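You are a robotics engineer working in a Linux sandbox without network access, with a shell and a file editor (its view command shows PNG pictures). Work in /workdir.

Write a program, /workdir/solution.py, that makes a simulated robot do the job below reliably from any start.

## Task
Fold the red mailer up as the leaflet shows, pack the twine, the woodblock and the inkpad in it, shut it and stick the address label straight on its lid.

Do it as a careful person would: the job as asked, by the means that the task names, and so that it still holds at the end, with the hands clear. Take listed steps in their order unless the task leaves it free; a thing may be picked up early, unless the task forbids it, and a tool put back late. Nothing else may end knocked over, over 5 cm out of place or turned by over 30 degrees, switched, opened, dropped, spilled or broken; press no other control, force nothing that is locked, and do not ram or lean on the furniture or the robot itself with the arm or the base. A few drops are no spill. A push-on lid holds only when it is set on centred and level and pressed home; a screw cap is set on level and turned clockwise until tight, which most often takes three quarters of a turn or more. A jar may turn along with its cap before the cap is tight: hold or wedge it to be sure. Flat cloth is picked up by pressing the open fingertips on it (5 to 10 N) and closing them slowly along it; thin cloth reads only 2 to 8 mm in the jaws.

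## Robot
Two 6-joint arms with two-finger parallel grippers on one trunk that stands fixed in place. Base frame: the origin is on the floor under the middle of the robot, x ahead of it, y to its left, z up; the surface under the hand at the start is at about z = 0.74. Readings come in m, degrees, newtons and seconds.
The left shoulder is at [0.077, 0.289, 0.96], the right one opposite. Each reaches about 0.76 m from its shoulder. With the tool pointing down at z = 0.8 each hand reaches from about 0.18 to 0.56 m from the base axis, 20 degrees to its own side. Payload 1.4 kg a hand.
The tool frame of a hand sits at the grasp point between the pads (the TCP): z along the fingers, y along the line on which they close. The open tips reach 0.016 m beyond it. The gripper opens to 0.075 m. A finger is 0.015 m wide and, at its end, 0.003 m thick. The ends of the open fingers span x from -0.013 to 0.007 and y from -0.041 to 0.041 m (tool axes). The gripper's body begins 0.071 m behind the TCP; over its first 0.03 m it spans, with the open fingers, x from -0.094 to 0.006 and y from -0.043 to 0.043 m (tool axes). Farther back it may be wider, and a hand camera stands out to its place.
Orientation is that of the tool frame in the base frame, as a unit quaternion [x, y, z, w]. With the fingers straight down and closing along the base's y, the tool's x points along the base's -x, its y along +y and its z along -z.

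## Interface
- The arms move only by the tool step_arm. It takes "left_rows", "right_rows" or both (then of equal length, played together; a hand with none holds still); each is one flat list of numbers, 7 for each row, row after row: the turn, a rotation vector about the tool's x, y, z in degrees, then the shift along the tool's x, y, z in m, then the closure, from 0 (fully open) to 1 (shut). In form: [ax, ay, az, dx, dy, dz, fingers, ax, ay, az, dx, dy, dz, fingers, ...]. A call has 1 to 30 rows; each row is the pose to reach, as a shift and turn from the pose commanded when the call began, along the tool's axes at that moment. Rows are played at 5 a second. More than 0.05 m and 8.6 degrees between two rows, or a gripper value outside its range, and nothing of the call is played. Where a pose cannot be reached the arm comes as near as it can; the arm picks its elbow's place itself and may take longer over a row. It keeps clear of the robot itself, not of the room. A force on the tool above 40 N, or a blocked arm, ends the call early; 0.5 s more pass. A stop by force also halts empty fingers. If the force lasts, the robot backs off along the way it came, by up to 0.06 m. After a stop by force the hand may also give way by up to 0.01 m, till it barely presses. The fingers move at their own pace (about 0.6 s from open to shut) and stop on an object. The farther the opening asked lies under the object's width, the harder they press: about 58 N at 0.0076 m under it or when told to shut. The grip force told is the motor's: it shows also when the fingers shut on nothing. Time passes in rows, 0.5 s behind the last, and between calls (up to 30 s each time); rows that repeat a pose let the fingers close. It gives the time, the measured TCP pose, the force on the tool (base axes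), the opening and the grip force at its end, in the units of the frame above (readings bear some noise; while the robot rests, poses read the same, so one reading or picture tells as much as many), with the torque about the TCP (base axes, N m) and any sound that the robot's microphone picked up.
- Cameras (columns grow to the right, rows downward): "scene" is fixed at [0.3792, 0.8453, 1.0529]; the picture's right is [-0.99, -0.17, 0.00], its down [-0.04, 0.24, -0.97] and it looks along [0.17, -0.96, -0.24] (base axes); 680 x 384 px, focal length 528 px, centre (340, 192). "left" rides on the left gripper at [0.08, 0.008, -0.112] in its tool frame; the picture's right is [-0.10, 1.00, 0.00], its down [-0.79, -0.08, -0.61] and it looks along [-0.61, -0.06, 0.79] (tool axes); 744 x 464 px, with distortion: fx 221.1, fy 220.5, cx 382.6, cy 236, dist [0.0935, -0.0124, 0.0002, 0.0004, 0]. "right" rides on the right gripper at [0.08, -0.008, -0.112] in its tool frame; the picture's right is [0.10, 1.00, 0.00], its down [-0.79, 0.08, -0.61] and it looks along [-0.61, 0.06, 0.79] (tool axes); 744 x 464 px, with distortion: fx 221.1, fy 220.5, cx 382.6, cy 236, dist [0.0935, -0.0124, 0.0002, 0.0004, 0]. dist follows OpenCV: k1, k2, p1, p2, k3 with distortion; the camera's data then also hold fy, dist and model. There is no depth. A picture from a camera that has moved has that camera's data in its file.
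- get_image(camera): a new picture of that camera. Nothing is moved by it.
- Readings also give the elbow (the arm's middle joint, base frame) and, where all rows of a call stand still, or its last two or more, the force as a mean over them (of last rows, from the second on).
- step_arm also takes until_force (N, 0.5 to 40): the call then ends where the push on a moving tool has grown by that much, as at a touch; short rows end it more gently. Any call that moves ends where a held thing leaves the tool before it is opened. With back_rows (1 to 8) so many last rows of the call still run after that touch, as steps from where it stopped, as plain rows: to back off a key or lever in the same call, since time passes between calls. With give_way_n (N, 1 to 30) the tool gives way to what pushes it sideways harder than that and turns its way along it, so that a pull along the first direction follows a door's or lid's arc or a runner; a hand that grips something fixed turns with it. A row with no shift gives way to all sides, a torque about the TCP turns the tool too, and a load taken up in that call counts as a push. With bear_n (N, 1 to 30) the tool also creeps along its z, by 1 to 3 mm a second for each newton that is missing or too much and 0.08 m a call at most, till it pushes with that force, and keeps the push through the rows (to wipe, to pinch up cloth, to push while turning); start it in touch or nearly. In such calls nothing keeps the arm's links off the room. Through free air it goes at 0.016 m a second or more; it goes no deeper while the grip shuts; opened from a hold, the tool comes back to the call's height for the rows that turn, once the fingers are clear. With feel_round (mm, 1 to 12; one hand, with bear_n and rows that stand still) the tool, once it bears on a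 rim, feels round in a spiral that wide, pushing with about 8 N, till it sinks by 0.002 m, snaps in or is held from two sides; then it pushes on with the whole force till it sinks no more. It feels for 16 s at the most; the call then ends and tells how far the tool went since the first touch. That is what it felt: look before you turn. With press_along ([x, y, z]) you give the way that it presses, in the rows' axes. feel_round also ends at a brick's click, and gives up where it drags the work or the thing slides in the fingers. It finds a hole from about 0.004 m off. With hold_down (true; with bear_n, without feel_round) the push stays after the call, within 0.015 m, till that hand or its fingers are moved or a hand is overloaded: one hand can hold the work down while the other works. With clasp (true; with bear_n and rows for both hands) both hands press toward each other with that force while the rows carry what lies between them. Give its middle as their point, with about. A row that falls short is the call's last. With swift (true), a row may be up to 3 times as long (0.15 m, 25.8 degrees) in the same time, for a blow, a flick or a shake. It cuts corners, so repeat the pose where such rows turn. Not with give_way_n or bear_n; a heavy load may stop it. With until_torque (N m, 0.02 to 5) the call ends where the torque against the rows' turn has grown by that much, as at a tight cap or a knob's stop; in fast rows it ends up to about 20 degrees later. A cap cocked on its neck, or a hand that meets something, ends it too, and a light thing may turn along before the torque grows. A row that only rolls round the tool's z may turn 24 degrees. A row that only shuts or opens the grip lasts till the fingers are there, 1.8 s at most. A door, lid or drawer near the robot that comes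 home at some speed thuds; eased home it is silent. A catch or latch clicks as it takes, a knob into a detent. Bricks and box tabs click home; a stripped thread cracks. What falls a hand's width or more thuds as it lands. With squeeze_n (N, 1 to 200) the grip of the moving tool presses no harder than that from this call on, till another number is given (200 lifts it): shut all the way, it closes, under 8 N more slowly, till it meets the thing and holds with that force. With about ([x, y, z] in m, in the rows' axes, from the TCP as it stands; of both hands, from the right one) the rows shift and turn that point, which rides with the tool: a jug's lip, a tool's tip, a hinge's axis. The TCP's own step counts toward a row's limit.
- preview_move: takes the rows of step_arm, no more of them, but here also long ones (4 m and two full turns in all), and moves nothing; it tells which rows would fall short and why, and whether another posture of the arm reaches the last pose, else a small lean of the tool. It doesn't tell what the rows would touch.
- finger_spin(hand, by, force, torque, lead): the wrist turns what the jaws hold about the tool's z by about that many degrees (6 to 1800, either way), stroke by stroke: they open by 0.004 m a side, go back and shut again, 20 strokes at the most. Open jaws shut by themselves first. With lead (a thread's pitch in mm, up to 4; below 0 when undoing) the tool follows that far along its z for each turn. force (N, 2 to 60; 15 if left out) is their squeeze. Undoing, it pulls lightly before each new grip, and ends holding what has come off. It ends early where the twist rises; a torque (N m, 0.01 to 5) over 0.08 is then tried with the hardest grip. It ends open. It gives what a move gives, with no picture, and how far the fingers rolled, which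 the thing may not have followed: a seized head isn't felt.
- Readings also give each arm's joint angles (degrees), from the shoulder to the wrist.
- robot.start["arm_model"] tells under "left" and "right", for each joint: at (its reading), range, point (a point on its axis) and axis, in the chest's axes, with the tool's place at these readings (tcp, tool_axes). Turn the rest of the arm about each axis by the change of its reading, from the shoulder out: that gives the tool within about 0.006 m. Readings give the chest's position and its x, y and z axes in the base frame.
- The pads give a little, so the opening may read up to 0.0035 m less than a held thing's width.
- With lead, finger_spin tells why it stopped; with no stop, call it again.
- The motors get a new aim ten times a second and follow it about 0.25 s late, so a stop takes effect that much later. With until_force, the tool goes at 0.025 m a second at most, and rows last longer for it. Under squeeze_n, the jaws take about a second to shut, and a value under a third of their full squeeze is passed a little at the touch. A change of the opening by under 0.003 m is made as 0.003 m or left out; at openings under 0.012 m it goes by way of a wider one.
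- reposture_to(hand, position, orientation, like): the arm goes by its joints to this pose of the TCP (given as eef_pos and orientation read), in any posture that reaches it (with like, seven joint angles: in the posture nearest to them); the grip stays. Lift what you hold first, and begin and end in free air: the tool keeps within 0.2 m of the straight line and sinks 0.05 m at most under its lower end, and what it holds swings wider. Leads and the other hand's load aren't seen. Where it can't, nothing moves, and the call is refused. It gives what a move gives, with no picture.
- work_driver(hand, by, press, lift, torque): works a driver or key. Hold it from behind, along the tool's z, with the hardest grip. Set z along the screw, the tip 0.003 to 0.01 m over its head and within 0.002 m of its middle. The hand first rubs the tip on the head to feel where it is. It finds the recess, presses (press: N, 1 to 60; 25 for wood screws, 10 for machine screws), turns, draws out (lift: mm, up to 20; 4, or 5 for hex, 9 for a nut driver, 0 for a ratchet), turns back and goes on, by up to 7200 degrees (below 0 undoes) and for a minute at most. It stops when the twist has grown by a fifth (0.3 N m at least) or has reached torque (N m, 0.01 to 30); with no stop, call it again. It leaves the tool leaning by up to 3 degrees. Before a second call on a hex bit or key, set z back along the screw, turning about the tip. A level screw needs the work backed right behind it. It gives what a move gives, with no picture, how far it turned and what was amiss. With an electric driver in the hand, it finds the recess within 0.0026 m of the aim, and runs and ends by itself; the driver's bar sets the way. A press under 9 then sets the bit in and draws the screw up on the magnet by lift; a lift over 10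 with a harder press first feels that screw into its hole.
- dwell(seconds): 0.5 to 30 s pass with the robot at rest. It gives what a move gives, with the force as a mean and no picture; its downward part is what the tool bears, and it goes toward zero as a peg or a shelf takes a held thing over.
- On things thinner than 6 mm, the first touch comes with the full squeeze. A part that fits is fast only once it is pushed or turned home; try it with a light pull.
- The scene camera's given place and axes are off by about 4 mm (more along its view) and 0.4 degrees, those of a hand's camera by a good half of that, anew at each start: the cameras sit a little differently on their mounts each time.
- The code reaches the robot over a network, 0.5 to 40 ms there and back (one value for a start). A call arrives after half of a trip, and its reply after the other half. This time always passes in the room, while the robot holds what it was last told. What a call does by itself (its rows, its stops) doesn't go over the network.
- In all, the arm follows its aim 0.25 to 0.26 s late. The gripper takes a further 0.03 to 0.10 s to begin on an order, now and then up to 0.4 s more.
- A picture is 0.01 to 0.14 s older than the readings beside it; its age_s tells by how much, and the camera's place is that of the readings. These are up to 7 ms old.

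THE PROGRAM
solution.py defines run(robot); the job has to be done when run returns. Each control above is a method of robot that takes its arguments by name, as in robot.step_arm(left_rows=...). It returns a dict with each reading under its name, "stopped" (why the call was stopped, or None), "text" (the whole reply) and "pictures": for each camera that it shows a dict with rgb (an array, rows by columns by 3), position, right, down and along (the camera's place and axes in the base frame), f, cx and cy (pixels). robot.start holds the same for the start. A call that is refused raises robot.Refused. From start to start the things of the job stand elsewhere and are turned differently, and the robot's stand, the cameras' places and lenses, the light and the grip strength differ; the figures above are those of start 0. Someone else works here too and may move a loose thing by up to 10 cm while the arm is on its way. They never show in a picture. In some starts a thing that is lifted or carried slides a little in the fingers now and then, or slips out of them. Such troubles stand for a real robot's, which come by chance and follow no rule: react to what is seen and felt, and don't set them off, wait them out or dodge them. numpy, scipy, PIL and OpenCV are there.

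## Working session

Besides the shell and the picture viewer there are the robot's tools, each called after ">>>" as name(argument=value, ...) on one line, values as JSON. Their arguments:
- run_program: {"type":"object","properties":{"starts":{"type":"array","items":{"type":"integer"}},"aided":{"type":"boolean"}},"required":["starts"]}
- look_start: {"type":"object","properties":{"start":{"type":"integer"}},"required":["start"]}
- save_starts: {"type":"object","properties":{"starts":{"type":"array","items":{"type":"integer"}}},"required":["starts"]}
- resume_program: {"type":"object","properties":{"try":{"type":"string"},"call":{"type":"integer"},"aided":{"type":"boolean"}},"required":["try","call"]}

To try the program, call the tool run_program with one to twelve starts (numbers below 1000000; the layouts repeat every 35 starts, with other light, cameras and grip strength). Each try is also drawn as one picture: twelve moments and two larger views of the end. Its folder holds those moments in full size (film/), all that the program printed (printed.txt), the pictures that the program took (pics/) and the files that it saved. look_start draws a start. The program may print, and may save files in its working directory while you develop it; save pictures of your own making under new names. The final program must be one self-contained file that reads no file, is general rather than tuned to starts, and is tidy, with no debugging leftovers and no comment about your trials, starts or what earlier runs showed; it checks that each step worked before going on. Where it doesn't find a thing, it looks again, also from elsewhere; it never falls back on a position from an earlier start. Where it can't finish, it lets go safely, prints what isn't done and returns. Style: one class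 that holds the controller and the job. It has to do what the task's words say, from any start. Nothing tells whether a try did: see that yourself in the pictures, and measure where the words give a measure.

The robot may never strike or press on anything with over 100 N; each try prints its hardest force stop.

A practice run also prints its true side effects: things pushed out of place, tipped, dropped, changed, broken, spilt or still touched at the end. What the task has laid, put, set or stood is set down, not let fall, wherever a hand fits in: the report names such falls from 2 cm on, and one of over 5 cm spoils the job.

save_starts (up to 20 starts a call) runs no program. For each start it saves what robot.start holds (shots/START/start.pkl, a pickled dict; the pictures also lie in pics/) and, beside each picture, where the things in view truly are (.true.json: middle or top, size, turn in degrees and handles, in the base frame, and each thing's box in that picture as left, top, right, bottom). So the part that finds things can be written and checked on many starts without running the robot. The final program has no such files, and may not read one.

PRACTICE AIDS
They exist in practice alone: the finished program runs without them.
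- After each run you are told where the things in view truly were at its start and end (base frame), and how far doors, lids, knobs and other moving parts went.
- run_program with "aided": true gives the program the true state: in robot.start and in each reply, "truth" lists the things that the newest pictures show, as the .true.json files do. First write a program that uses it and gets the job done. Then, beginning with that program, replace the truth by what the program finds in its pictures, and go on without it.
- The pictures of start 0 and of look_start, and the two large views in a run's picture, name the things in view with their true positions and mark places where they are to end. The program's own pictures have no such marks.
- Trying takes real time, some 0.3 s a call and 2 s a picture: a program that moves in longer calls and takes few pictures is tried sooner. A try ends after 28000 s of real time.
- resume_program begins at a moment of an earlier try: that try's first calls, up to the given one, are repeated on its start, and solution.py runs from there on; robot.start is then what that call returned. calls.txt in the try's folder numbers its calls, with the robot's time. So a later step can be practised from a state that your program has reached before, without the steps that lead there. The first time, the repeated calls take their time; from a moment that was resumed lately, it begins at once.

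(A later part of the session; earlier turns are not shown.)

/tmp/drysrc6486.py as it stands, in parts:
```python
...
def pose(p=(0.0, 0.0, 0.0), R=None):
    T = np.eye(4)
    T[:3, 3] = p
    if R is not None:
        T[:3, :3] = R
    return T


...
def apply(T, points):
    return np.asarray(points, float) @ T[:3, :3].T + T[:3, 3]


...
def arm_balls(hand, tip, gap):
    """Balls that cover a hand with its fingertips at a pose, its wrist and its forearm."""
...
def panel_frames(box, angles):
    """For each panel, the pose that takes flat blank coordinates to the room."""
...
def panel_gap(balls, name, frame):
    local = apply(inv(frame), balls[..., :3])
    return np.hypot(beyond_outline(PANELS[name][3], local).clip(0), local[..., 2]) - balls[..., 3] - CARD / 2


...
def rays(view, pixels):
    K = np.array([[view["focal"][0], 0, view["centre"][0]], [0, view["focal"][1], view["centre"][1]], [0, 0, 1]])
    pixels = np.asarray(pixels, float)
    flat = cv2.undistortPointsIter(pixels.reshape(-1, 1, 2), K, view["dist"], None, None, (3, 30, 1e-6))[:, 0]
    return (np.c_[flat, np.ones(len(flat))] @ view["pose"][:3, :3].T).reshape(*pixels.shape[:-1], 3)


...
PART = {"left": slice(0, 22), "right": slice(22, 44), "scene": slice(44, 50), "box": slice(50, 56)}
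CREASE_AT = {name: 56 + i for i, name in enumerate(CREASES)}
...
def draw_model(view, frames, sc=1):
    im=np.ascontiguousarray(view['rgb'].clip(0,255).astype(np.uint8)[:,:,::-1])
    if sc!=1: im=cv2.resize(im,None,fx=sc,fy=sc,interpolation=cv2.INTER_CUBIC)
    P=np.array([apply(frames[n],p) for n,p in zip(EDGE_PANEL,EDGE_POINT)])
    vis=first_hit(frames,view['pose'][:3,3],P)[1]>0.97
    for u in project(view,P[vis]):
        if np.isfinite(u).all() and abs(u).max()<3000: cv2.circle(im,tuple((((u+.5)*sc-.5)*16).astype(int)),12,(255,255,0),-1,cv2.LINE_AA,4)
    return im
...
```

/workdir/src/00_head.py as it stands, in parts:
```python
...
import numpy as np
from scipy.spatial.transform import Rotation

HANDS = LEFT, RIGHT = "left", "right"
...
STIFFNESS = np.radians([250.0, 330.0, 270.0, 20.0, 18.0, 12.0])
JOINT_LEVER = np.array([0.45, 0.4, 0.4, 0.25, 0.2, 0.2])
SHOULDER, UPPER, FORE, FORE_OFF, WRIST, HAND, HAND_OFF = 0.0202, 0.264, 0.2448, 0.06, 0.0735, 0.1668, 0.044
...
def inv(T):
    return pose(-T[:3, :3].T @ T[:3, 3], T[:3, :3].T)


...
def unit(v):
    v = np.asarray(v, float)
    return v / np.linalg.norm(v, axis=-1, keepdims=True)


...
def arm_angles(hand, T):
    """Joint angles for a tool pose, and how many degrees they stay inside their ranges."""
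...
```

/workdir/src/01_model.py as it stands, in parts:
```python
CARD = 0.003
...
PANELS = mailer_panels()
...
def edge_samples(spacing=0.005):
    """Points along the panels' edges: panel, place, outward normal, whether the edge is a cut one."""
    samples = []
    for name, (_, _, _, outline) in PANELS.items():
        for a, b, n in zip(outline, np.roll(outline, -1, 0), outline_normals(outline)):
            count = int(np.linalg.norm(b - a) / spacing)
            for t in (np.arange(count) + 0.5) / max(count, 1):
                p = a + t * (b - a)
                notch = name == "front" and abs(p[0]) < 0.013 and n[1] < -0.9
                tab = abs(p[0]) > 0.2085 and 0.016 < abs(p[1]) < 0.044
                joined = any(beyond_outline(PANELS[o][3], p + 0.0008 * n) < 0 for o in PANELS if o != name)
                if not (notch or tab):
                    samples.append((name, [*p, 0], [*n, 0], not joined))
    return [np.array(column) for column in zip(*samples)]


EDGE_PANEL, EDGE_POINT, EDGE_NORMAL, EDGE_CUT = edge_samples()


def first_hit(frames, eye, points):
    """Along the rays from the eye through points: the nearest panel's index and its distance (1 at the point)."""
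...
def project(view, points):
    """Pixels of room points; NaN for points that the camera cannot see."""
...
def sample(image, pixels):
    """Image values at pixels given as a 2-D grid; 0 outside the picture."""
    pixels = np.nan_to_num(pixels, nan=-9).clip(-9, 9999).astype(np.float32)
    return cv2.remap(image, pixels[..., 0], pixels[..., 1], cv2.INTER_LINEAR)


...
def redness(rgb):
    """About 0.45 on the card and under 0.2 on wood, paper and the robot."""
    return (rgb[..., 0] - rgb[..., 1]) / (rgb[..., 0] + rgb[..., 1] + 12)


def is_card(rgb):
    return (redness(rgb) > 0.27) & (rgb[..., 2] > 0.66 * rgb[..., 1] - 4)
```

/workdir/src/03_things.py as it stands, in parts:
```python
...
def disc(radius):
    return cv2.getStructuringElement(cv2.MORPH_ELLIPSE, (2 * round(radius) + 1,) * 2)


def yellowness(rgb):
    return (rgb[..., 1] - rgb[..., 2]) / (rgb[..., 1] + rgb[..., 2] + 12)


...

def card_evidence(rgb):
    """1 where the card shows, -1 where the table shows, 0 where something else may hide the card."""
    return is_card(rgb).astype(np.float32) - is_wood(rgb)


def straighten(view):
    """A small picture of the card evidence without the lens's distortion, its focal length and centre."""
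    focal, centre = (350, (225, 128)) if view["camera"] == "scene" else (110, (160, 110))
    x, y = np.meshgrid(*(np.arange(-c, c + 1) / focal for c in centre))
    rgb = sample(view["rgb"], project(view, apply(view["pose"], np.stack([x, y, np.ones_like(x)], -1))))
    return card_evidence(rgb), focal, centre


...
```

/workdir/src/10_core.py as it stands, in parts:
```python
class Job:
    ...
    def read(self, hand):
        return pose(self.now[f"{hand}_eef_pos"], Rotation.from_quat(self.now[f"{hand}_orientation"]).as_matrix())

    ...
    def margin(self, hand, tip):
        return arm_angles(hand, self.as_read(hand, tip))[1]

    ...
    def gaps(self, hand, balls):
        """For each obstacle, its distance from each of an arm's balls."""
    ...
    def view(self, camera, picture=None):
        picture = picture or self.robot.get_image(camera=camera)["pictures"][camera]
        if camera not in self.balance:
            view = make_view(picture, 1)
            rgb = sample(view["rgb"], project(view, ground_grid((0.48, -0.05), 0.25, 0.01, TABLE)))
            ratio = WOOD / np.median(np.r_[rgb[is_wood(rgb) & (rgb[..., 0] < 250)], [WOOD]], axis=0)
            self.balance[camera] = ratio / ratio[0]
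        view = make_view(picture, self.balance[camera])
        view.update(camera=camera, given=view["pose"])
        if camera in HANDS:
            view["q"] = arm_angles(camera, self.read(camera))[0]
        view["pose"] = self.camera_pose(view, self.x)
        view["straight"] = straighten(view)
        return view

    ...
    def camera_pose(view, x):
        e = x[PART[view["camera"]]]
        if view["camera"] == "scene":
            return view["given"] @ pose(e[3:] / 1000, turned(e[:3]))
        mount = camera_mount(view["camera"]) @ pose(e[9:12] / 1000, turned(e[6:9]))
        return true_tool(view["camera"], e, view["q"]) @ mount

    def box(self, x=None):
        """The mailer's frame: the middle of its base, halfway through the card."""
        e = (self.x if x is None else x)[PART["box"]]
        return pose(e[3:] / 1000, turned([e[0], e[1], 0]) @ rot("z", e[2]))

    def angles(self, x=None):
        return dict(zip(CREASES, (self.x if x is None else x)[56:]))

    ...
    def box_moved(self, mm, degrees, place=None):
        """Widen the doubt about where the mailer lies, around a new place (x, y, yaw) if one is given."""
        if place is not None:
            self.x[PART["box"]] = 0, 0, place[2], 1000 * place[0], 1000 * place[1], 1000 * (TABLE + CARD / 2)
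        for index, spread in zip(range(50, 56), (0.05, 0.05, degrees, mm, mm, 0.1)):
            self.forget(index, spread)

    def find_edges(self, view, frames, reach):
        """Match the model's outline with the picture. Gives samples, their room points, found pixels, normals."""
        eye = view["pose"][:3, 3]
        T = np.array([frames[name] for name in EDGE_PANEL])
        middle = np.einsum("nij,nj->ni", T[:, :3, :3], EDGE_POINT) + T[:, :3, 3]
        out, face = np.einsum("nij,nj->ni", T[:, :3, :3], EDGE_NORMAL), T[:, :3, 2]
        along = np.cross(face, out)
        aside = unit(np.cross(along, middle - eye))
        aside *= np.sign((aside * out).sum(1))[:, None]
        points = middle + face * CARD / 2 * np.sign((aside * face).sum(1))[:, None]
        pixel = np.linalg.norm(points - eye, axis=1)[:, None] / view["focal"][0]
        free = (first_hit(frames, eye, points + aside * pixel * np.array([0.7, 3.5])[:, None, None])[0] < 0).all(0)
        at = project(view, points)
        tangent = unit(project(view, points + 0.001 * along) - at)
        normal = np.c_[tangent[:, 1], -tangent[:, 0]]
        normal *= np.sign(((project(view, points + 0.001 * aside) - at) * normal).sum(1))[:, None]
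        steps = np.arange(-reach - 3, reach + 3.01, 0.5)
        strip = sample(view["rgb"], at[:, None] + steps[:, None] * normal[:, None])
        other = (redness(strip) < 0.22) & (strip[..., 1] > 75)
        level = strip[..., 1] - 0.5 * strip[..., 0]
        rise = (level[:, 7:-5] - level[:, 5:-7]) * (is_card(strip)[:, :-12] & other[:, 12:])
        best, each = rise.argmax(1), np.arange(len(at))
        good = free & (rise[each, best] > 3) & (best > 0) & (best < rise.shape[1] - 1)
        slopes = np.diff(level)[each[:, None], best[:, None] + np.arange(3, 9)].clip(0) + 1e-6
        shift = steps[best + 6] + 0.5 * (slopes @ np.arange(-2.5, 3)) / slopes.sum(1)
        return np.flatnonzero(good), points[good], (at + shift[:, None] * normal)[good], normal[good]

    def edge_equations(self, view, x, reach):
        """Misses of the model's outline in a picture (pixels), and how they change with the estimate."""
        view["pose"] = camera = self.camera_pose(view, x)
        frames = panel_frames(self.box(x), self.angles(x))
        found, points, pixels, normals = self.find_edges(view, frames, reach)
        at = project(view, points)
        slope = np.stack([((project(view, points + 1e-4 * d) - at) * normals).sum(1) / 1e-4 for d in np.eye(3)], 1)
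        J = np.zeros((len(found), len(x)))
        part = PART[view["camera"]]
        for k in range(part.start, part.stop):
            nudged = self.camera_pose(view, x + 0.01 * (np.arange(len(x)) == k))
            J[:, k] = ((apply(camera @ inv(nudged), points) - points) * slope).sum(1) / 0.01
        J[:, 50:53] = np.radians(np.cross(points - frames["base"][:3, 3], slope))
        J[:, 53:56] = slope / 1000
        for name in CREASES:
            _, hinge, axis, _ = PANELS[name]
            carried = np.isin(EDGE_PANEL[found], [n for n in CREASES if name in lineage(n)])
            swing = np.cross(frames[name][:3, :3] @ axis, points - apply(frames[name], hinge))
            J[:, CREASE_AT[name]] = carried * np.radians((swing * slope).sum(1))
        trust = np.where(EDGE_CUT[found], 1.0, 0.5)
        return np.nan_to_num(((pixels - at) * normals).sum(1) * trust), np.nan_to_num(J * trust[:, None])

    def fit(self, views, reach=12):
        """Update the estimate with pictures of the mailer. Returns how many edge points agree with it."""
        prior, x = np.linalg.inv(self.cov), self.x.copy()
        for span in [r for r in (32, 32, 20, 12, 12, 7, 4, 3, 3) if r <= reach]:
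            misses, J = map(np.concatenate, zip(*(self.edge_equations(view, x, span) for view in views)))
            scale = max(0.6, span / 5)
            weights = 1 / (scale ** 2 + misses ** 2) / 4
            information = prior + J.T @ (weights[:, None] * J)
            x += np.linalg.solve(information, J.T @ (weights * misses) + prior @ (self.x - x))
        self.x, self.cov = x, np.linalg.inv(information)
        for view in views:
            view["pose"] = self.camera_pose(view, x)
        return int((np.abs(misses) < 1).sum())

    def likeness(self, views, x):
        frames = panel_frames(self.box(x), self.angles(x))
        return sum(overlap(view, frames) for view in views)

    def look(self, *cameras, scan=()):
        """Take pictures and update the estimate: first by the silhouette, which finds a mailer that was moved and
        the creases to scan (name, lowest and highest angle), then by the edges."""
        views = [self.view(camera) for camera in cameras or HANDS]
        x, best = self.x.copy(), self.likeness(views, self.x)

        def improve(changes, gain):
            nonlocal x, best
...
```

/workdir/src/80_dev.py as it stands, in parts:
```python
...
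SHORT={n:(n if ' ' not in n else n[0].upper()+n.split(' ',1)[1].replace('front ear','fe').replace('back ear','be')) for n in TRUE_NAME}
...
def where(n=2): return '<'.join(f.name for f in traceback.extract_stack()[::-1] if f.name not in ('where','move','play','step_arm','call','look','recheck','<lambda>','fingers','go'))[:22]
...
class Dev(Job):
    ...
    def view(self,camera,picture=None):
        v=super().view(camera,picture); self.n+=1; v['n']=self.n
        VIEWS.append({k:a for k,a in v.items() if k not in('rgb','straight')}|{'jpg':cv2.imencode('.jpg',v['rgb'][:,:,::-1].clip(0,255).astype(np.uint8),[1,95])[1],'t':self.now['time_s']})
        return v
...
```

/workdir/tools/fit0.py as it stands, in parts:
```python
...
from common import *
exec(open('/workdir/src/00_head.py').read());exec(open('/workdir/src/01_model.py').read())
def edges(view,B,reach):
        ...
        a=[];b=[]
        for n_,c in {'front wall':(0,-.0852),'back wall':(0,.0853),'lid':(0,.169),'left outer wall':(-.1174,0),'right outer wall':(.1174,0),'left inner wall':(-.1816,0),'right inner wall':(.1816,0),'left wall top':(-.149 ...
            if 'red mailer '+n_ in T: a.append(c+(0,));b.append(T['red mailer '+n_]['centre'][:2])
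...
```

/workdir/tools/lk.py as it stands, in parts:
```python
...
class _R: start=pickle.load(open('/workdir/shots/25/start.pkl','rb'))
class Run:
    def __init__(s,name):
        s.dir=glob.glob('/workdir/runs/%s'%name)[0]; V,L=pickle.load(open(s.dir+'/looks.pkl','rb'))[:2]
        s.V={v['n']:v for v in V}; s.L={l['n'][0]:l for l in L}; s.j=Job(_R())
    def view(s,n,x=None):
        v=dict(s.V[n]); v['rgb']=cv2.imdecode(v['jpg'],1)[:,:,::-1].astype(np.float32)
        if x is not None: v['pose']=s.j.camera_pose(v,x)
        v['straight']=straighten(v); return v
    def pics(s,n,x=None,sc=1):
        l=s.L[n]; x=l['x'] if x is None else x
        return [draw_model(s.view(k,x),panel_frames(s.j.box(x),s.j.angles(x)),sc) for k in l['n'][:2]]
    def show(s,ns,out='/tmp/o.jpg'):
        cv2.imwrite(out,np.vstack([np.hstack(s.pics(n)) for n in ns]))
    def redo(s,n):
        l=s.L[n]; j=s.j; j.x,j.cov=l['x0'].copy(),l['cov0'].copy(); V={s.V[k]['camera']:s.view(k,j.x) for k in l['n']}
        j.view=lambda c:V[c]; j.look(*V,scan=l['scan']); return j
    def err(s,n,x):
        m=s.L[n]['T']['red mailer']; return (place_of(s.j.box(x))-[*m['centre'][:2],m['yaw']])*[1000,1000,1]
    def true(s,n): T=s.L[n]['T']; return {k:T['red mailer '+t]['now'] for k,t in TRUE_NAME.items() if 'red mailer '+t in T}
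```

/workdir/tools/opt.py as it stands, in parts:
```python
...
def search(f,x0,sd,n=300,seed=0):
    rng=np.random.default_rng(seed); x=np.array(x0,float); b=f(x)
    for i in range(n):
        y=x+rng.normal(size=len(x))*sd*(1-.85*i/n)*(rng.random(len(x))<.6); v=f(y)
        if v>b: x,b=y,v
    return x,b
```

```bash
cd /workdir && python3 - <<'EOF'
s=open('src/01_model.py').read()
s=s.replace('''                    samples.append((name, [*p, 0], [*n, 0], not joined))
''','''                    samples.append((name, [*p, 0], [*n, 0], not joined))
    slot = [((80, y), (1, 0)) for y in (22, 27, 32, 37)] + [((85.3, y), (-1, 0)) for y in (22, 27, 32, 37)]
    for p, n in slot + [((82.6, 18), (0, 1)), ((82.6, 41.5), (0, -1))]:
        samples += [("base", [a * p[0] / 1000, b * p[1] / 1000, 0], [a * n[0], b * n[1], 0], True)
                    for a in (-1, 1) for b in (-1, 1)]
''')
s=s.replace('''def is_card(rgb):''','''def card_level(rgb):
    """High on the card's faces; about 0 on its cut edges, on wood and in shadows."""
    return rgb[..., 0] - 1.25 * rgb[..., 1]


def is_card(rgb):''')
open('src/01_model.py','w').write(s)

s=open('src/03_things.py').read()
s=s.replace('''def card_evidence(rgb):''','''def robot_mask(rgb):
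    """1 on and around large dark grey patches, such as the arms."""
    grey = (rgb.max(-1) < 125) & (yellowness(rgb) < 0.08) & (redness(rgb) < 0.22)
    return cv2.dilate(cv2.erode(grey.astype(np.uint8), disc(2)), disc(7))


def card_evidence(rgb):''')
open('src/03_things.py','w').write(s)

s=open('src/10_core.py').read()
a=s.index("        points = middle + face");b=s.index("    def edge_equations")
s=s[:a]+'''        facing = np.sign(((eye - middle) * face).sum(1))
        points = middle + face * CARD / 2 * np.where(EDGE_CUT, facing, np.sign((aside * face).sum(1)))[:, None]
        pixel = np.linalg.norm(points - eye, axis=1) / view["focal"][0]
        hits, depths = first_hit(frames, eye, points + aside * pixel[:, None] * np.array([-1.5, 1.5, 3.5])[:, None, None])
        cut_shows = EDGE_CUT & (-facing * (aside * face).sum(1) * CARD > pixel) & (depths[1] > 0.97)
        clear = (hits[0] == EDGE_INDEX) & ((hits[1:] < 0).all(0) | cut_shows | EDGE_CUT & (hits == 0).all(0))
        at = project(view, points)
        tangent = unit(project(view, points + 0.001 * along) - at)
        normal = np.c_[tangent[:, 1], -tangent[:, 0]]
        normal *= np.sign(((project(view, points + 0.001 * aside) - at) * normal).sum(1))[:, None]
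        steps = np.arange(-reach - 2, reach + 2.01, 0.5)
        across = at[:, None] + steps[:, None] * normal[:, None]
        strip = sample(view["rgb"], across)
        level = card_level(strip)
        ends = is_card(strip)[:, :-8] & (level[:, 7:-1] < 0.62 * level[:, :-8]) & (strip[:, 8:, 0] > 0)
        fall = (level[:, 3:-5] - level[:, 5:-3]) * (ends & (sample(view["robot"], across)[:, 8:] == 0))
        best, each = (fall / (1 + (steps[4:-4] / reach) ** 2)).argmax(1), np.arange(len(at))
        good = clear & (fall[each, best] > 5) & (best > 0) & (best < fall.shape[1] - 1)
        slopes = (-np.diff(level))[each[:, None], best[:, None] + np.arange(2, 6)].clip(0) + 1e-6
        shift = steps[best + 4] + 0.5 * (slopes @ np.arange(-1.5, 2)) / slopes.sum(1)
        return np.flatnonzero(good), points[good], (at + shift[:, None] * normal)[good], normal[good]

'''+s[b:]
a=s.index("    def fit(");b=s.index("    def likeness")
s=s[:a]+'''    def fit(self, views, reach=12):
        """Update the estimate with pictures of the mailer. Returns how many edge points agree with it.

        Each picture has six more unknowns of its own, for how the arm's joints give at that moment."""
        size, parts = len(self.x), [PART[view["camera"]].start + np.arange(6) for view in views]
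        prior = np.linalg.inv(block_diag(self.cov, *(np.diag(view["slack"] ** 2) for view in views)))
        known = np.r_[self.x, np.zeros(6 * len(views))]
        mixes = np.array([np.eye(size, len(known))] * len(views))
        for i, part in enumerate(parts):
            mixes[i, part, size + 6 * i + np.arange(6)] = 1
        x = known.copy()
        for span in [r for r in (32, 32, 20, 12, 12, 7, 4, 3, 3) if r <= reach]:
            equations = [self.edge_equations(view, mix @ x, span) for view, mix in zip(views, mixes)]
            misses = np.concatenate([miss for miss, _ in equations])
            J = np.concatenate([slopes @ mix for (_, slopes), mix in zip(equations, mixes)])
            weights = 1 / (max(0.6, span / 5) ** 2 + misses ** 2) / 4
            information = prior + J.T @ (weights[:, None] * J)
            x += np.linalg.solve(information, J.T @ (weights * misses) + prior @ (known - x))
        self.x, self.cov = x[:size], np.linalg.inv(information)[:size, :size]
        self.fitted = x[size:], misses  # dev
        for view, mix in zip(views, mixes):
            view["pose"] = self.camera_pose(view, mix @ x)
        return int((np.abs(misses) < 1).sum())

'''+s[b:]
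s=s.replace('''        view.update(camera=camera, given=view["pose"])
        if camera in HANDS:
            view["q"] = arm_angles(camera, self.read(camera))[0]
''','''        view.update(camera=camera, given=view["pose"], slack=np.full(6, 0.01), robot=robot_mask(view["rgb"]))
        if camera in HANDS:
            view["q"] = arm_angles(camera, self.read(camera))[0]
            view["lag"] = arm_angles(camera, self.cmd[camera])[0] - view["q"]
            view["slack"] = SLACK + 0.2 * np.abs(view["lag"])
''')
open('src/10_core.py','w').write(s)
s=open('src/01_model.py').read()
s=s.replace("EDGE_PANEL, EDGE_POINT, EDGE_NORMAL, EDGE_CUT = edge_samples()\n","EDGE_PANEL, EDGE_POINT, EDGE_NORMAL, EDGE_CUT = edge_samples()\nEDGE_INDEX = np.array([list(PANELS).index(name) for name in EDGE_PANEL])\n")
open('src/01_model.py','w').write(s)
s=open('src/00_head.py').read()
s=s.replace("from scipy.spatial","from scipy.linalg import block_diag\nfrom scipy.spatial").replace("JOINT_LEVER =","SLACK = np.array([0.03, 0.03, 0.03, 0.1, 0.1, 0.1])\nJOINT_LEVER =")
open('src/00_head.py','w').write(s)
s=open('src/80_dev.py').read()
s=s.replace("if k not in('rgb','straight')","if k not in('rgb','straight','robot')")
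open('src/80_dev.py','w').write(s)
s=open('tools/lk.py').read()
s=s.replace("        v['straight']=straighten(v); return v","        v['robot']=robot_mask(v['rgb']); v['slack']=np.full(6,.01) if v['camera']=='scene' else SLACK*(12 if n in s.loaded else 2)+.2*abs(v.get('lag',0))\n        v['straight']=straighten(v); return v").replace("class Run:\n","class Run:\n    loaded=()\n")
open('tools/lk.py','w').write(s)
EOF
cat > /tmp/dbg.py <<'EOF'
from tools.lk import *
R=Run('051*'); j=R.j; R.loaded=(42,44,50,52,59,61,65,67,69,74)
f=lambda a:' '.join('%.1f'%v for v in a)
j.box_moved(15,5,(.436,.001,-109)); j.fit([R.view(n,j.x) for n in (4,5,6)],32)
for n in range(7,23):
    k=j.fit([R.view(n,j.x)],20); print(n,k,len(j.fitted[1]),'%.2f %.2f'%(j.fitted[1].mean(),np.median(abs(j.fitted[1]))),'|',f(j.fitted[0]),'|',f(j.x[52:55]))
print(f(j.x[:22]));print(f(R.L[min(R.L)]['x0'][:22]));print(f(j.x[22:44]));print(f(R.L[min(R.L)]['x0'][22:44]))
for n,l in R.L.items():
    if n>97: break
    l['x0'][:50]=j.x[:50]; C=np.diag(np.diag(l['cov0'])); C[:50,:50]=j.cov[:50,:50]; l['cov0']=C
    m=l['T']['red mailer']; l['x0'][52:55]=m['yaw']+1,1000*m['centre'][0]+2,1000*m['centre'][1]-2
    j.x,j.cov=l['x0'].copy(),C.copy(); k=j.fit([R.view(i,j.x) for i in l['n']]); a=j.angles()
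    print(n,k,f(R.err(n,j.x)),'|',f(j.fitted[0][3:6]),'|',f(j.fitted[0][9:12]),*['%s %.0f/%.0f'%(SHORT[k],a[k],t) for k,t in R.true(n).items() if abs(a[k]-t)>2.5 and t>-2])
EOF
python3 - < /tmp/dbg.py
```

```text
7 213 234 0.04 0.05 | -0.0 -0.0 -0.0 -0.0 -0.0 0.0 | -108.6 432.4 -3.3
8 200 212 0.14 0.05 | 0.0 -0.0 -0.0 0.0 0.0 0.0 | -108.7 433.0 -3.7
9 231 238 0.15 0.05 | 0.0 0.0 -0.0 0.0 0.1 0.0 | -108.7 433.2 -3.1
10 166 188 0.11 0.05 | -0.0 0.0 0.0 0.0 0.1 0.1 | -108.7 434.0 -2.3
11 158 191 0.15 0.44 | -0.0 -0.0 0.0 0.1 0.2 0.0 | -108.7 433.9 -2.4
12 150 165 0.22 0.11 | -0.0 0.0 -0.0 -0.1 -0.1 -0.1 | -108.8 434.1 -2.3
13 133 135 -0.03 0.03 | 0.0 -0.0 0.0 0.1 -0.1 0.0 | -108.7 433.8 -2.9
14 173 185 0.17 0.07 | 0.0 0.0 -0.0 -0.1 -0.2 -0.1 | -108.7 433.9 -2.7
15 208 224 0.09 0.03 | 0.0 0.0 0.0 0.0 -0.0 -0.0 | -108.7 434.3 -2.4
16 203 225 0.04 0.47 | -0.0 -0.0 -0.0 -0.1 -0.1 0.0 | -108.7 434.3 -2.4
17 234 257 0.05 0.47 | 0.0 0.0 -0.0 0.0 -0.0 0.0 | -108.7 434.3 -2.5
18 185 198 -0.02 0.05 | -0.0 -0.0 0.0 -0.0 0.1 0.1 | -108.7 434.5 -2.6
19 143 172 0.16 0.47 | -0.1 0.0 -0.0 0.1 0.1 -0.0 | -108.7 434.5 -2.1
20 181 192 0.12 0.07 | 0.0 0.0 0.0 0.0 -0.1 -0.1 | -108.7 434.6 -2.1
21 133 141 0.03 0.27 | 0.0 0.0 0.0 -0.0 -0.1 0.0 | -108.7 434.5 -1.7
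22 174 182 0.05 0.04 | 0.0 0.0 0.0 -0.0 -0.2 0.1 | -108.7 434.5 -1.7
0.3 0.2 -0.3 -0.3 0.5 2.8 -0.1 0.1 -0.1 3.7 -0.5 2.7 0.1 -0.2 -0.0 0.2 -0.7 0.0 -1.5 -0.0 0.1 0.5
0.2 0.7 -1.2 0.2 0.4 2.9 -0.2 0.0 -0.1 4.1 0.8 1.6 0.1 -0.4 -0.0 -4.2 2.2 -3.9 1.5 -0.0 0.1 0.4
-0.5 0.3 -0.3 -0.9 -1.2 0.1 0.1 -0.1 -0.1 -0.2 1.0 1.2 -0.4 -0.6 -0.0 -6.1 -1.4 -1.4 -1.0 0.0 0.0 0.5
-0.7 0.7 -0.8 -1.1 -1.4 -0.2 -0.0 -0.1 -0.1 -0.2 1.0 0.7 -0.6 -0.8 -0.0 -8.7 -1.9 -1.7 2.5 -0.0 0.1 0.4
28 527 1.3 -2.3 0.3 | -0.0 -0.1 -0.1 | 0.0 0.0 -0.0
31 565 1.1 -2.3 -0.5 | -0.1 0.2 -0.0 | 0.1 0.0 -0.0
34 587 1.3 -2.1 0.1 | -0.0 0.0 0.0 | -0.0 0.0 0.0
37 509 1.7 -2.8 -0.3 | 0.1 0.0 0.0 | -0.1 0.0 0.0
40 255 2.6 -2.4 -0.1 | 0.1 0.1 -0.1 | -0.1 -0.0 -0.1
42 233 2.1 -2.1 0.0 | 0.2 -0.5 0.1 | 0.0 -0.0 -0.0
44 240 2.6 -2.3 -0.1 | 0.0 -0.5 0.1 | -0.1 -0.0 -0.0
46 177 2.3 -2.6 -0.0 | 0.0 0.1 0.0 | 0.0 0.1 -0.0 front 1/10
48 247 2.6 -1.4 0.0 | 0.1 0.1 -0.0 | 0.0 0.1 0.1
50 236 2.1 -2.1 0.1 | 0.1 -0.7 0.0 | 0.0 0.1 0.0
52 240 3.7 -2.1 -0.1 | -0.0 -0.3 0.1 | 0.0 0.0 -0.1
54 179 1.9 -2.9 0.3 | 0.0 0.1 -0.0 | 0.0 0.0 -0.1 front 7/16
56 274 2.5 -0.9 0.3 | -0.0 -0.1 0.1 | -0.1 0.2 0.0
58 269 2.6 -0.8 0.3 | -0.1 -0.0 0.0 | -0.4 -0.8 0.4
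60 285 2.3 -0.3 0.4 | -0.1 0.0 0.0 | -0.7 -1.0 0.6
62 275 1.9 -2.2 0.3 | -0.1 -0.1 0.2 | 0.0 0.0 -0.0
64 261 1.8 -1.7 0.2 | -0.1 -0.0 0.1 | -0.0 -0.7 0.3
66 291 1.7 -1.6 0.2 | -0.1 -0.1 -0.0 | -0.4 -0.9 0.3
68 193 1.8 -1.9 0.2 | -0.1 0.1 0.0 | -0.1 -0.8 0.4
70 124 0.2 -2.1 0.3 | 0.1 0.2 0.0 | 0.1 0.1 -0.0
72 217 1.2 -1.2 0.2 | 0.2 0.1 -0.0 | -0.0 0.0 0.1
74 196 1.7 -2.3 0.5 | -0.6 0.3 0.5 | -0.0 0.0 0.0 lid 3/-0
76 169 0.8 0.4 0.3 | 0.2 -0.0 -0.1 | -0.1 0.1 0.0
78 176 0.9 -0.2 0.3 | 0.1 0.1 -0.1 | 0.0 -0.1 0.0
80 222 0.4 -1.8 -0.3 | -0.2 0.1 -0.0 | 0.1 0.1 0.1
82 148 1.3 -3.5 0.5 | -0.1 0.0 -0.1 | 0.0 0.1 -0.1 front 89/92 Rfe 88/76 Rwing 0/28
84 159 0.9 -1.5 0.0 | -0.0 0.1 -0.1 | 0.0 0.2 -0.1 front 89/92 Rfe 88/69 Rwing 0/28
86 162 1.2 0.0 0.2 | 0.1 0.1 -0.0 | -0.1 0.1 -0.0 front 88/83 Rfe 88/69 Rbe 89/98 Rwing 0/28
88 218 1.0 -2.3 0.3 | 0.0 0.1 0.2 | -0.1 0.0 -0.0 Rfe 87/69 Rbe 93/98
90 252 1.0 -0.5 0.3 | 0.1 -0.0 0.1 | -0.2 -0.0 0.0 Lfe 90/93 Rfe 86/69 Rbe 94/98
92 196 1.3 -1.5 0.4 | 0.1 0.2 -0.1 | -0.2 0.0 -0.1 Rfe 84/69 Rbe 94/98
94 229 1.0 -2.6 -0.2 | -0.1 0.1 -0.1 | 0.1 -0.0 -0.1 Lbe 93/97 Rfe 84/69 Rbe 92/98 Rwing 0/28
96 259 0.6 -2.0 0.1 | -0.0 -0.1 -0.1 | 0.1 -0.0 -0.1 Lbe 94/97 Rfe 85/69
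```

```bash
cd /workdir && python3 - <<'EOF'
s=open('src/10_core.py').read()
a=s.index("        fall = (level");b=s.index("        return np.flatnonzero(good)")
s=s[:a]+'''        before, fall, after = (level[:, k:k - 8] - level[:, k + 2:k - 6] for k in (2, 3, 4))
        peaks = ends & (fall > 5) & (fall >= before) & (fall > after) & (sample(view["robot"], across)[:, 8:] == 0)
        best = np.arange(len(at)), (peaks * fall / (1 + (steps[4:-4] / reach) ** 2)).argmax(1)
        good = clear & peaks[best]
        shift = steps[best[1] + 4] + 0.25 * (after - before)[best] / np.maximum((2 * fall - before - after)[best], 1e-6)
'''+s[b:]
open('src/10_core.py','w').write(s)
EOF
python3 - < /tmp/dbg.py | sed -n '3p;8p;12p;16,20p;23p;26p;31p;35p;40,60p'
python3 - <<'EOF'
from tools.lk import *
R=Run('051*'); j=R.j; O=[]
for n,k in ((84,85),(90,90)):
    x=R.L[n]['x'].copy()
    for c,t in R.true(n).items(): x[CREASE_AT[c]]=t
    v=R.view(k,x); F=panel_frames(j.box(x),j.angles(x)); im=draw_model(v,F,3)
    for u in j.find_edges(v,F,7)[2]: cv2.circle(im,tuple(((u+.5)*3).astype(int)),2,(0,255,255),-1)
    O.append(im[150:850,750:1550])
cv2.imwrite('/tmp/o.jpg',np.hstack(O))
EOF
```

```text
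9 223 233 0.17 0.29 | 0.0 0.0 -0.0 -0.0 0.1 0.0 | -108.7 433.0 -3.0
14 169 185 0.19 0.37 | 0.0 0.0 -0.0 -0.1 -0.2 -0.1 | -108.7 433.8 -2.6
18 180 192 -0.10 0.34 | -0.0 -0.0 0.0 -0.0 0.1 0.1 | -108.7 434.4 -2.6
22 163 177 0.04 0.32 | 0.0 0.0 0.0 -0.0 -0.2 0.0 | -108.7 434.4 -1.6
0.3 0.2 -0.2 -0.4 0.5 2.9 -0.1 0.1 -0.1 3.7 -0.4 2.6 0.1 -0.2 -0.0 0.3 -1.0 0.3 -1.7 -0.0 0.1 0.5
0.2 0.7 -1.2 0.2 0.4 2.9 -0.2 0.0 -0.1 4.1 0.8 1.6 0.1 -0.4 -0.0 -4.2 2.2 -3.9 1.5 -0.0 0.1 0.4
-0.5 0.2 -0.2 -1.0 -1.2 0.1 0.1 -0.2 -0.1 -0.2 0.9 1.5 -0.4 -0.6 -0.0 -5.8 -1.3 -1.2 -1.1 0.0 0.0 0.5
-0.7 0.7 -0.8 -1.1 -1.4 -0.2 -0.0 -0.1 -0.1 -0.2 1.0 0.7 -0.6 -0.8 -0.0 -8.7 -1.9 -1.7 2.5 -0.0 0.1 0.4
34 565 1.2 -2.1 0.1 | -0.0 0.0 0.0 | -0.0 0.0 0.0
42 232 2.2 -2.0 0.1 | 0.2 -0.5 0.2 | -0.0 -0.0 -0.1
52 227 3.5 -1.9 -0.0 | 0.0 -0.3 0.1 | 0.0 0.0 -0.1
60 270 2.4 -0.7 0.4 | -0.1 0.0 -0.0 | -0.6 -0.9 0.5
70 117 -0.0 -2.2 0.2 | 0.1 0.2 0.0 | 0.2 0.1 0.0
72 202 1.2 -1.3 0.3 | 0.1 0.1 -0.0 | -0.0 0.0 0.1
74 195 1.5 -2.4 0.5 | -0.7 0.2 0.4 | -0.0 0.0 0.0 lid 3/-0
76 154 0.6 0.4 0.3 | 0.2 -0.0 -0.1 | -0.1 0.0 0.0
78 157 1.0 -0.3 0.4 | 0.1 0.1 -0.1 | 0.0 -0.0 0.0
80 204 0.3 -1.8 -0.3 | -0.2 0.1 -0.0 | 0.1 0.1 0.0
82 139 1.0 -3.5 0.4 | -0.1 0.0 -0.0 | 0.1 0.1 -0.1 front 89/92 Rfe 88/76 Rwing 0/28
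84 144 0.9 -1.4 -0.0 | -0.0 0.1 -0.1 | 0.0 0.2 -0.1 front 89/92 Rfe 88/69 Rwing 0/28
86 145 1.2 -0.0 0.2 | 0.1 0.1 -0.0 | -0.1 0.1 -0.0 front 89/83 Rfe 88/69 Rbe 89/98 Rwing 0/28
88 204 1.0 -2.3 0.4 | 0.0 0.1 0.2 | -0.1 0.0 -0.0 Rfe 87/69 Rbe 93/98
90 239 1.1 -0.4 0.3 | 0.1 -0.0 0.1 | -0.2 -0.0 -0.0 Lfe 90/93 Rfe 86/69 Rbe 92/98
92 179 1.3 -1.4 0.4 | 0.1 0.2 -0.1 | -0.2 -0.0 -0.0 Rfe 86/69 Rbe 94/98
94 215 1.0 -2.6 -0.2 | -0.1 0.1 -0.1 | 0.1 -0.0 -0.1 Lbe 93/97 Rfe 84/69 Rbe 92/98 Rwing 0/28
96 245 0.6 -1.9 0.1 | -0.0 -0.1 -0.1 | 0.1 -0.0 -0.1 Lbe 94/97 Rfe 85/69
```

View /tmp/o.jpg

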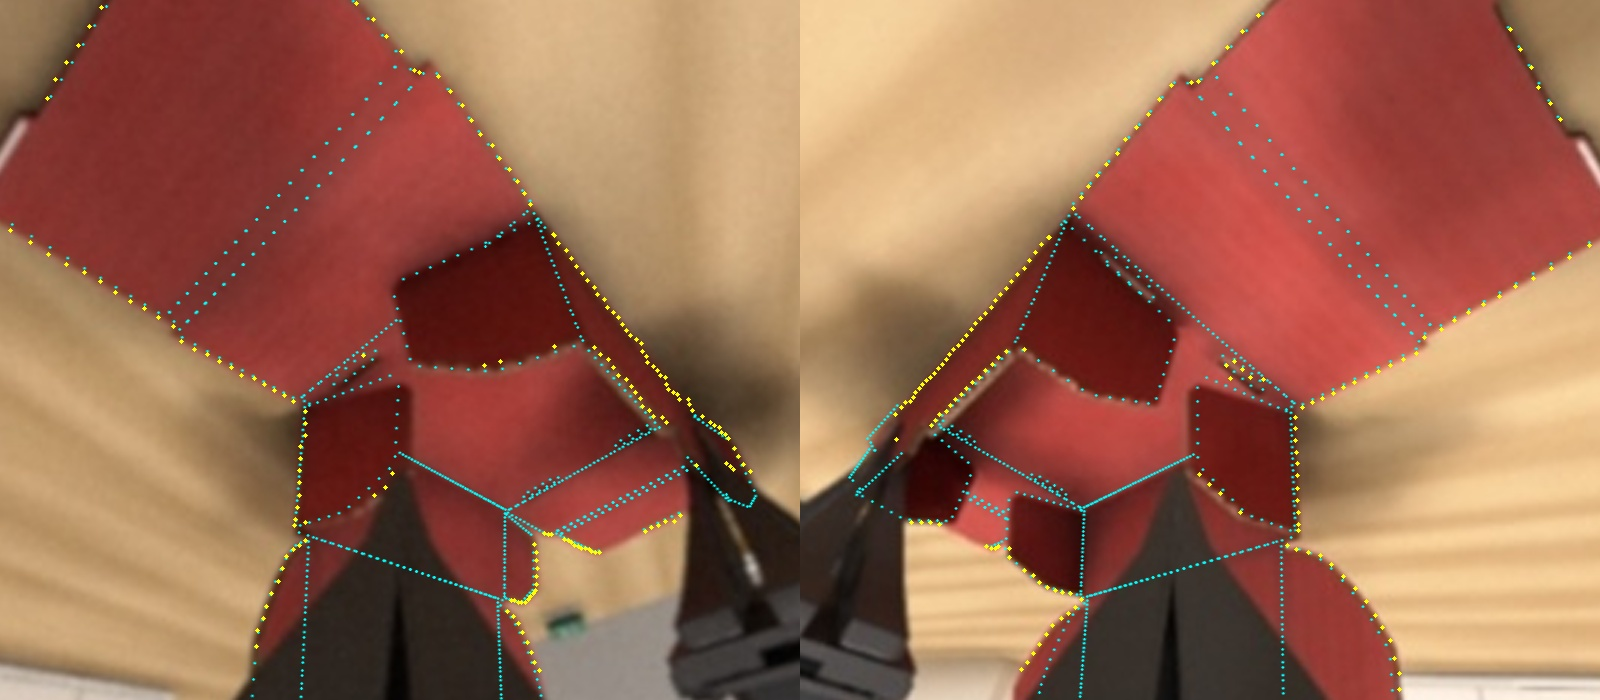

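```bash
cd /workdir && python3 - <<'EOF'
from tools.lk import *
R=Run('051*'); j=R.j
for n,k in ((84,85),(90,90),(76,77),(76,76),(70,70),(70,71),(94,95),(34,36)):
    x=R.L[n]['x'].copy()
    for c,t in R.true(n).items(): x[CREASE_AT[c]]=t
    v=R.view(k,x); F=panel_frames(j.box(x),j.angles(x)); eye=v['pose'][:3,3]
    px=np.stack(np.meshgrid(np.arange(0,680,4),np.arange(0,380,4)),-1); idx=first_hit(F,eye,eye+rays(v,px))[0]; rgb=sample(v['rgb'],px)
    out=np.array([apply(inv(T),eye)[2]<0 for T in F.values()]); r=redness(rgb); m=(idx>=0)&is_card(rgb)
    print(k,'inner',np.percentile(100*r[m&~out[idx]],[5,50,90,98]),'outer',np.percentile(100*r[m&out[idx]],[5,20,50,95]) if (m&out[idx]).any() else '')
EOF
```

```text
85 inner [34 41 44 45] outer [31 43 55 59]
90 inner [34 40 43 55] outer [33 45 55 58]
77 inner [33 43 46 48] outer [37 50 53 55]
76 inner [37 42 47 52] outer 
70 inner [30 38 40 47] outer [46 48 50 53]
71 inner [38 42 45 47] outer 
95 inner [35 41 44 52] outer [36 51 56 60]
36 inner [31 39 42 43] outer 
```

```bash
cd /workdir && cat > /tmp/dbg.py <<'EOF'
from tools.opt import *
def ev(wall,angle,p,verbose=False):
    r,h,*o=p; name=f'right {wall} ear'; y=1 if wall=='back' else -1; res=[]
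    for k,pl in enumerate(((0.43,0,-80),(0.43,.12,-72))):
        j.box_moved(1,1,pl); j.put(LEFT,j.at([-50,-56.5,23],0,27),.002)
        j.x[56:]=0
        for c,a in (('back',90),('front',90),('right front ear',-10),('right back ear',92),(name,angle)): j.x[CREASE_AT[c]]=a
        F=panel_frames(j.box(),j.angles())[name]; R=j.at([0,0,0],*o)[:3,:3]; n=-F[:3,2]
        inc=np.degrees(np.arcsin(R[:,2]@n))
        tip=pose(apply(F,np.array([85+r,y*(56.5+h),-4])/1000),R)
        for _ in range(3):
            g=panel_gap(arm_balls(RIGHT,tip,0),name,F).min()+.003; tip=pose(-g*n)@tip
        if k==0:
            B=arm_balls(RIGHT,tip,0); G={c:1000*v.min() for c,v in j.gaps(RIGHT,B).items() if c!=name}
            G['base']+=5; G['table']+=5; G[wall]+=5*(angle>140); G['off']=12+1000*apply(inv(F),tip[:3,3])[2]+10
            G['inc']=(38 if angle<30 else 10)-inc; T0=inv(j.box())@tip
        G['reach%d'%k]=j.margin(RIGHT,tip)*1.1
    if verbose: print(wall,angle,np.round(p),'tip',np.round(1000*T0[:3,3]),'off %.0f inc %.0f'%(G['off']-22,inc),[(k,round(v)) for k,v in sorted(G.items(),key=lambda e:e[1])[:4]])
    return min(G.values())
for wall,p,angles in (('back',[40,16,95,42,12],(162,140,115,85,50,20,-12)),('front',[36,25,135,25,15],(162,140,115,85,50,20,-12))):
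    p=np.array(p,float)
    for i,a in enumerate(angles):
        p0=p.copy()
        f=lambda q:min(ev(wall,a,q),14)-(.04 if i else .005)*np.linalg.norm(q-p0)-max(q[0]-40,0)-max(30-q[0],0)-max(q[1]-(32 if a<130 else 22),0)
        p,b=search(f,p,np.array([3,4,8,6,6]),350); ev(wall,a,p,True)
EOF
time python3 - < /tmp/dbg.py
```

```text
back 162 [34. 20. 79. 45. 52.] tip [52. 46. 20.] off 0 inc -63 [('right front ear', 13), ('front', 13), ('right wing', 13), ('back', 13)]
back 140 [33. 20. 82. 41. 52.] tip [60. 35. 20.] off -1 inc -61 [('right front ear', 14), ('right wing', 15), ('base', 18), ('right outer', 18)]
back 115 [32. 20. 84. 39. 52.] tip [73. 27. 20.] off -2 inc -51 [('right front ear', 14), ('right outer', 14), ('base', 18), ('off', 20)]
back 85 [32. 22. 84. 39. 52.] tip [92. 25. 22.] off -4 inc -28 [('right outer', 14), ('off', 18), ('right front ear', 21), ('base', 21)]
back 50 [33. 22. 87. 36. 53.] tip [111.  35.  22.] off -6 inc -4 [('inc', 14), ('right outer', 15), ('off', 16), ('right top', 22)]
back 20 [37. 29. 92. 31. 53.] tip [123.  51.  29.] off -8 inc 13 [('off', 14), ('right outer', 22), ('inc', 25), ('right top', 25)]
back -12 [ 39.  31. 102.  23.  54.] tip [121.  73.  31.] off -9 inc 23 [('off', 13), ('inc', 15), ('reach1', 15), ('right outer', 27)]
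front 162 [ 35.  22. 141.  28.  18.] tip [ 54. -36.  22.] off -10 inc -5 [('front', 7), ('lid', 7), ('right wing', 7), ('tuck', 8)]
front 140 [ 40.  19. 146.  30.   9.] tip [ 61. -22.  19.] off -11 inc -10 [('front', 9), ('tuck', 9), ('lid', 10), ('right wing', 10)]
front 115 [ 40.  32. 122.  37.  21.] tip [ 73. -18.  32.] off -6 inc -21 [('front', 12), ('right back ear', 12), ('right wing', 12), ('off', 16)]
front 85 [ 40.  32. 122.  37.  21.] tip [ 92. -17.  32.] off -4 inc -36 [('right wing', 17), ('off', 18), ('right back ear', 19), ('front', 21)]
front 50 [ 40.  32. 122.  37.  21.] tip [112. -27.  32.] off -2 inc -41 [('off', 20), ('right outer', 28), ('front', 28), ('right wing', 30)]
front 20 [ 40.  32. 122.  37.  21.] tip [123. -45.  32.] off -2 inc -32 [('off', 20), ('right outer', 28), ('right top', 31), ('front', 31)]
front -12 [ 40.  32. 122.  37.  21.] tip [122. -71.  32.] off -6 inc -13 [('off', 16), ('right outer', 30), ('right top', 32), ('front', 35)]
real	0m19.334s
user	0m19.327s
sys	0m0.067s
```

```bash
cd /workdir && python3 - <<'EOF'
s=open('/tmp/dbg.py').read(); exec(s[:s.index("for wall,p,angles")])
for p in ([36,22,110,0,50],[36,22,130,20,45],[36,22,160,35,40],[36,22,90,-20,45],[36,22,150,55,20]):
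    f=lambda q:ev('front',162,q)-max(q[0]-40,0)-max(30-q[0],0)-max(q[1]-32,0)
    p,b=search(f,p,np.array([3,4,8,6,6]),400); ev('front',162,p,True)
EOF
```

```text
front 162 [33. 27. 91.  2. 71.] tip [ 54. -43.  27.] off -4 inc -16 [('front', 10), ('right wing', 11), ('right back ear', 12), ('right inner', 12)]
front 162 [ 33.  14. 110.  20.  64.] tip [ 55. -42.  14.] off -5 inc -15 [('right outer', 9), ('front', 9), ('right inner', 9), ('right top', 9)]
front 162 [ 38.  31. 142.  30.  16.] tip [ 52. -34.  31.] off -11 inc -3 [('front', 11), ('off', 11), ('lid', 11), ('right wing', 11)]
front 162 [ 35.  32.  76. -12.  71.] tip [ 52. -42.  32.] off -4 inc -16 [('right inner', 10), ('right back ear', 10), ('front', 10), ('right top', 10)]
front 162 [ 40.  16. 167.  54.  24.] tip [ 49. -38.  16.] off -6 inc -18 [('front', 8), ('right wing', 8), ('right inner', 8), ('table', 10)]
```

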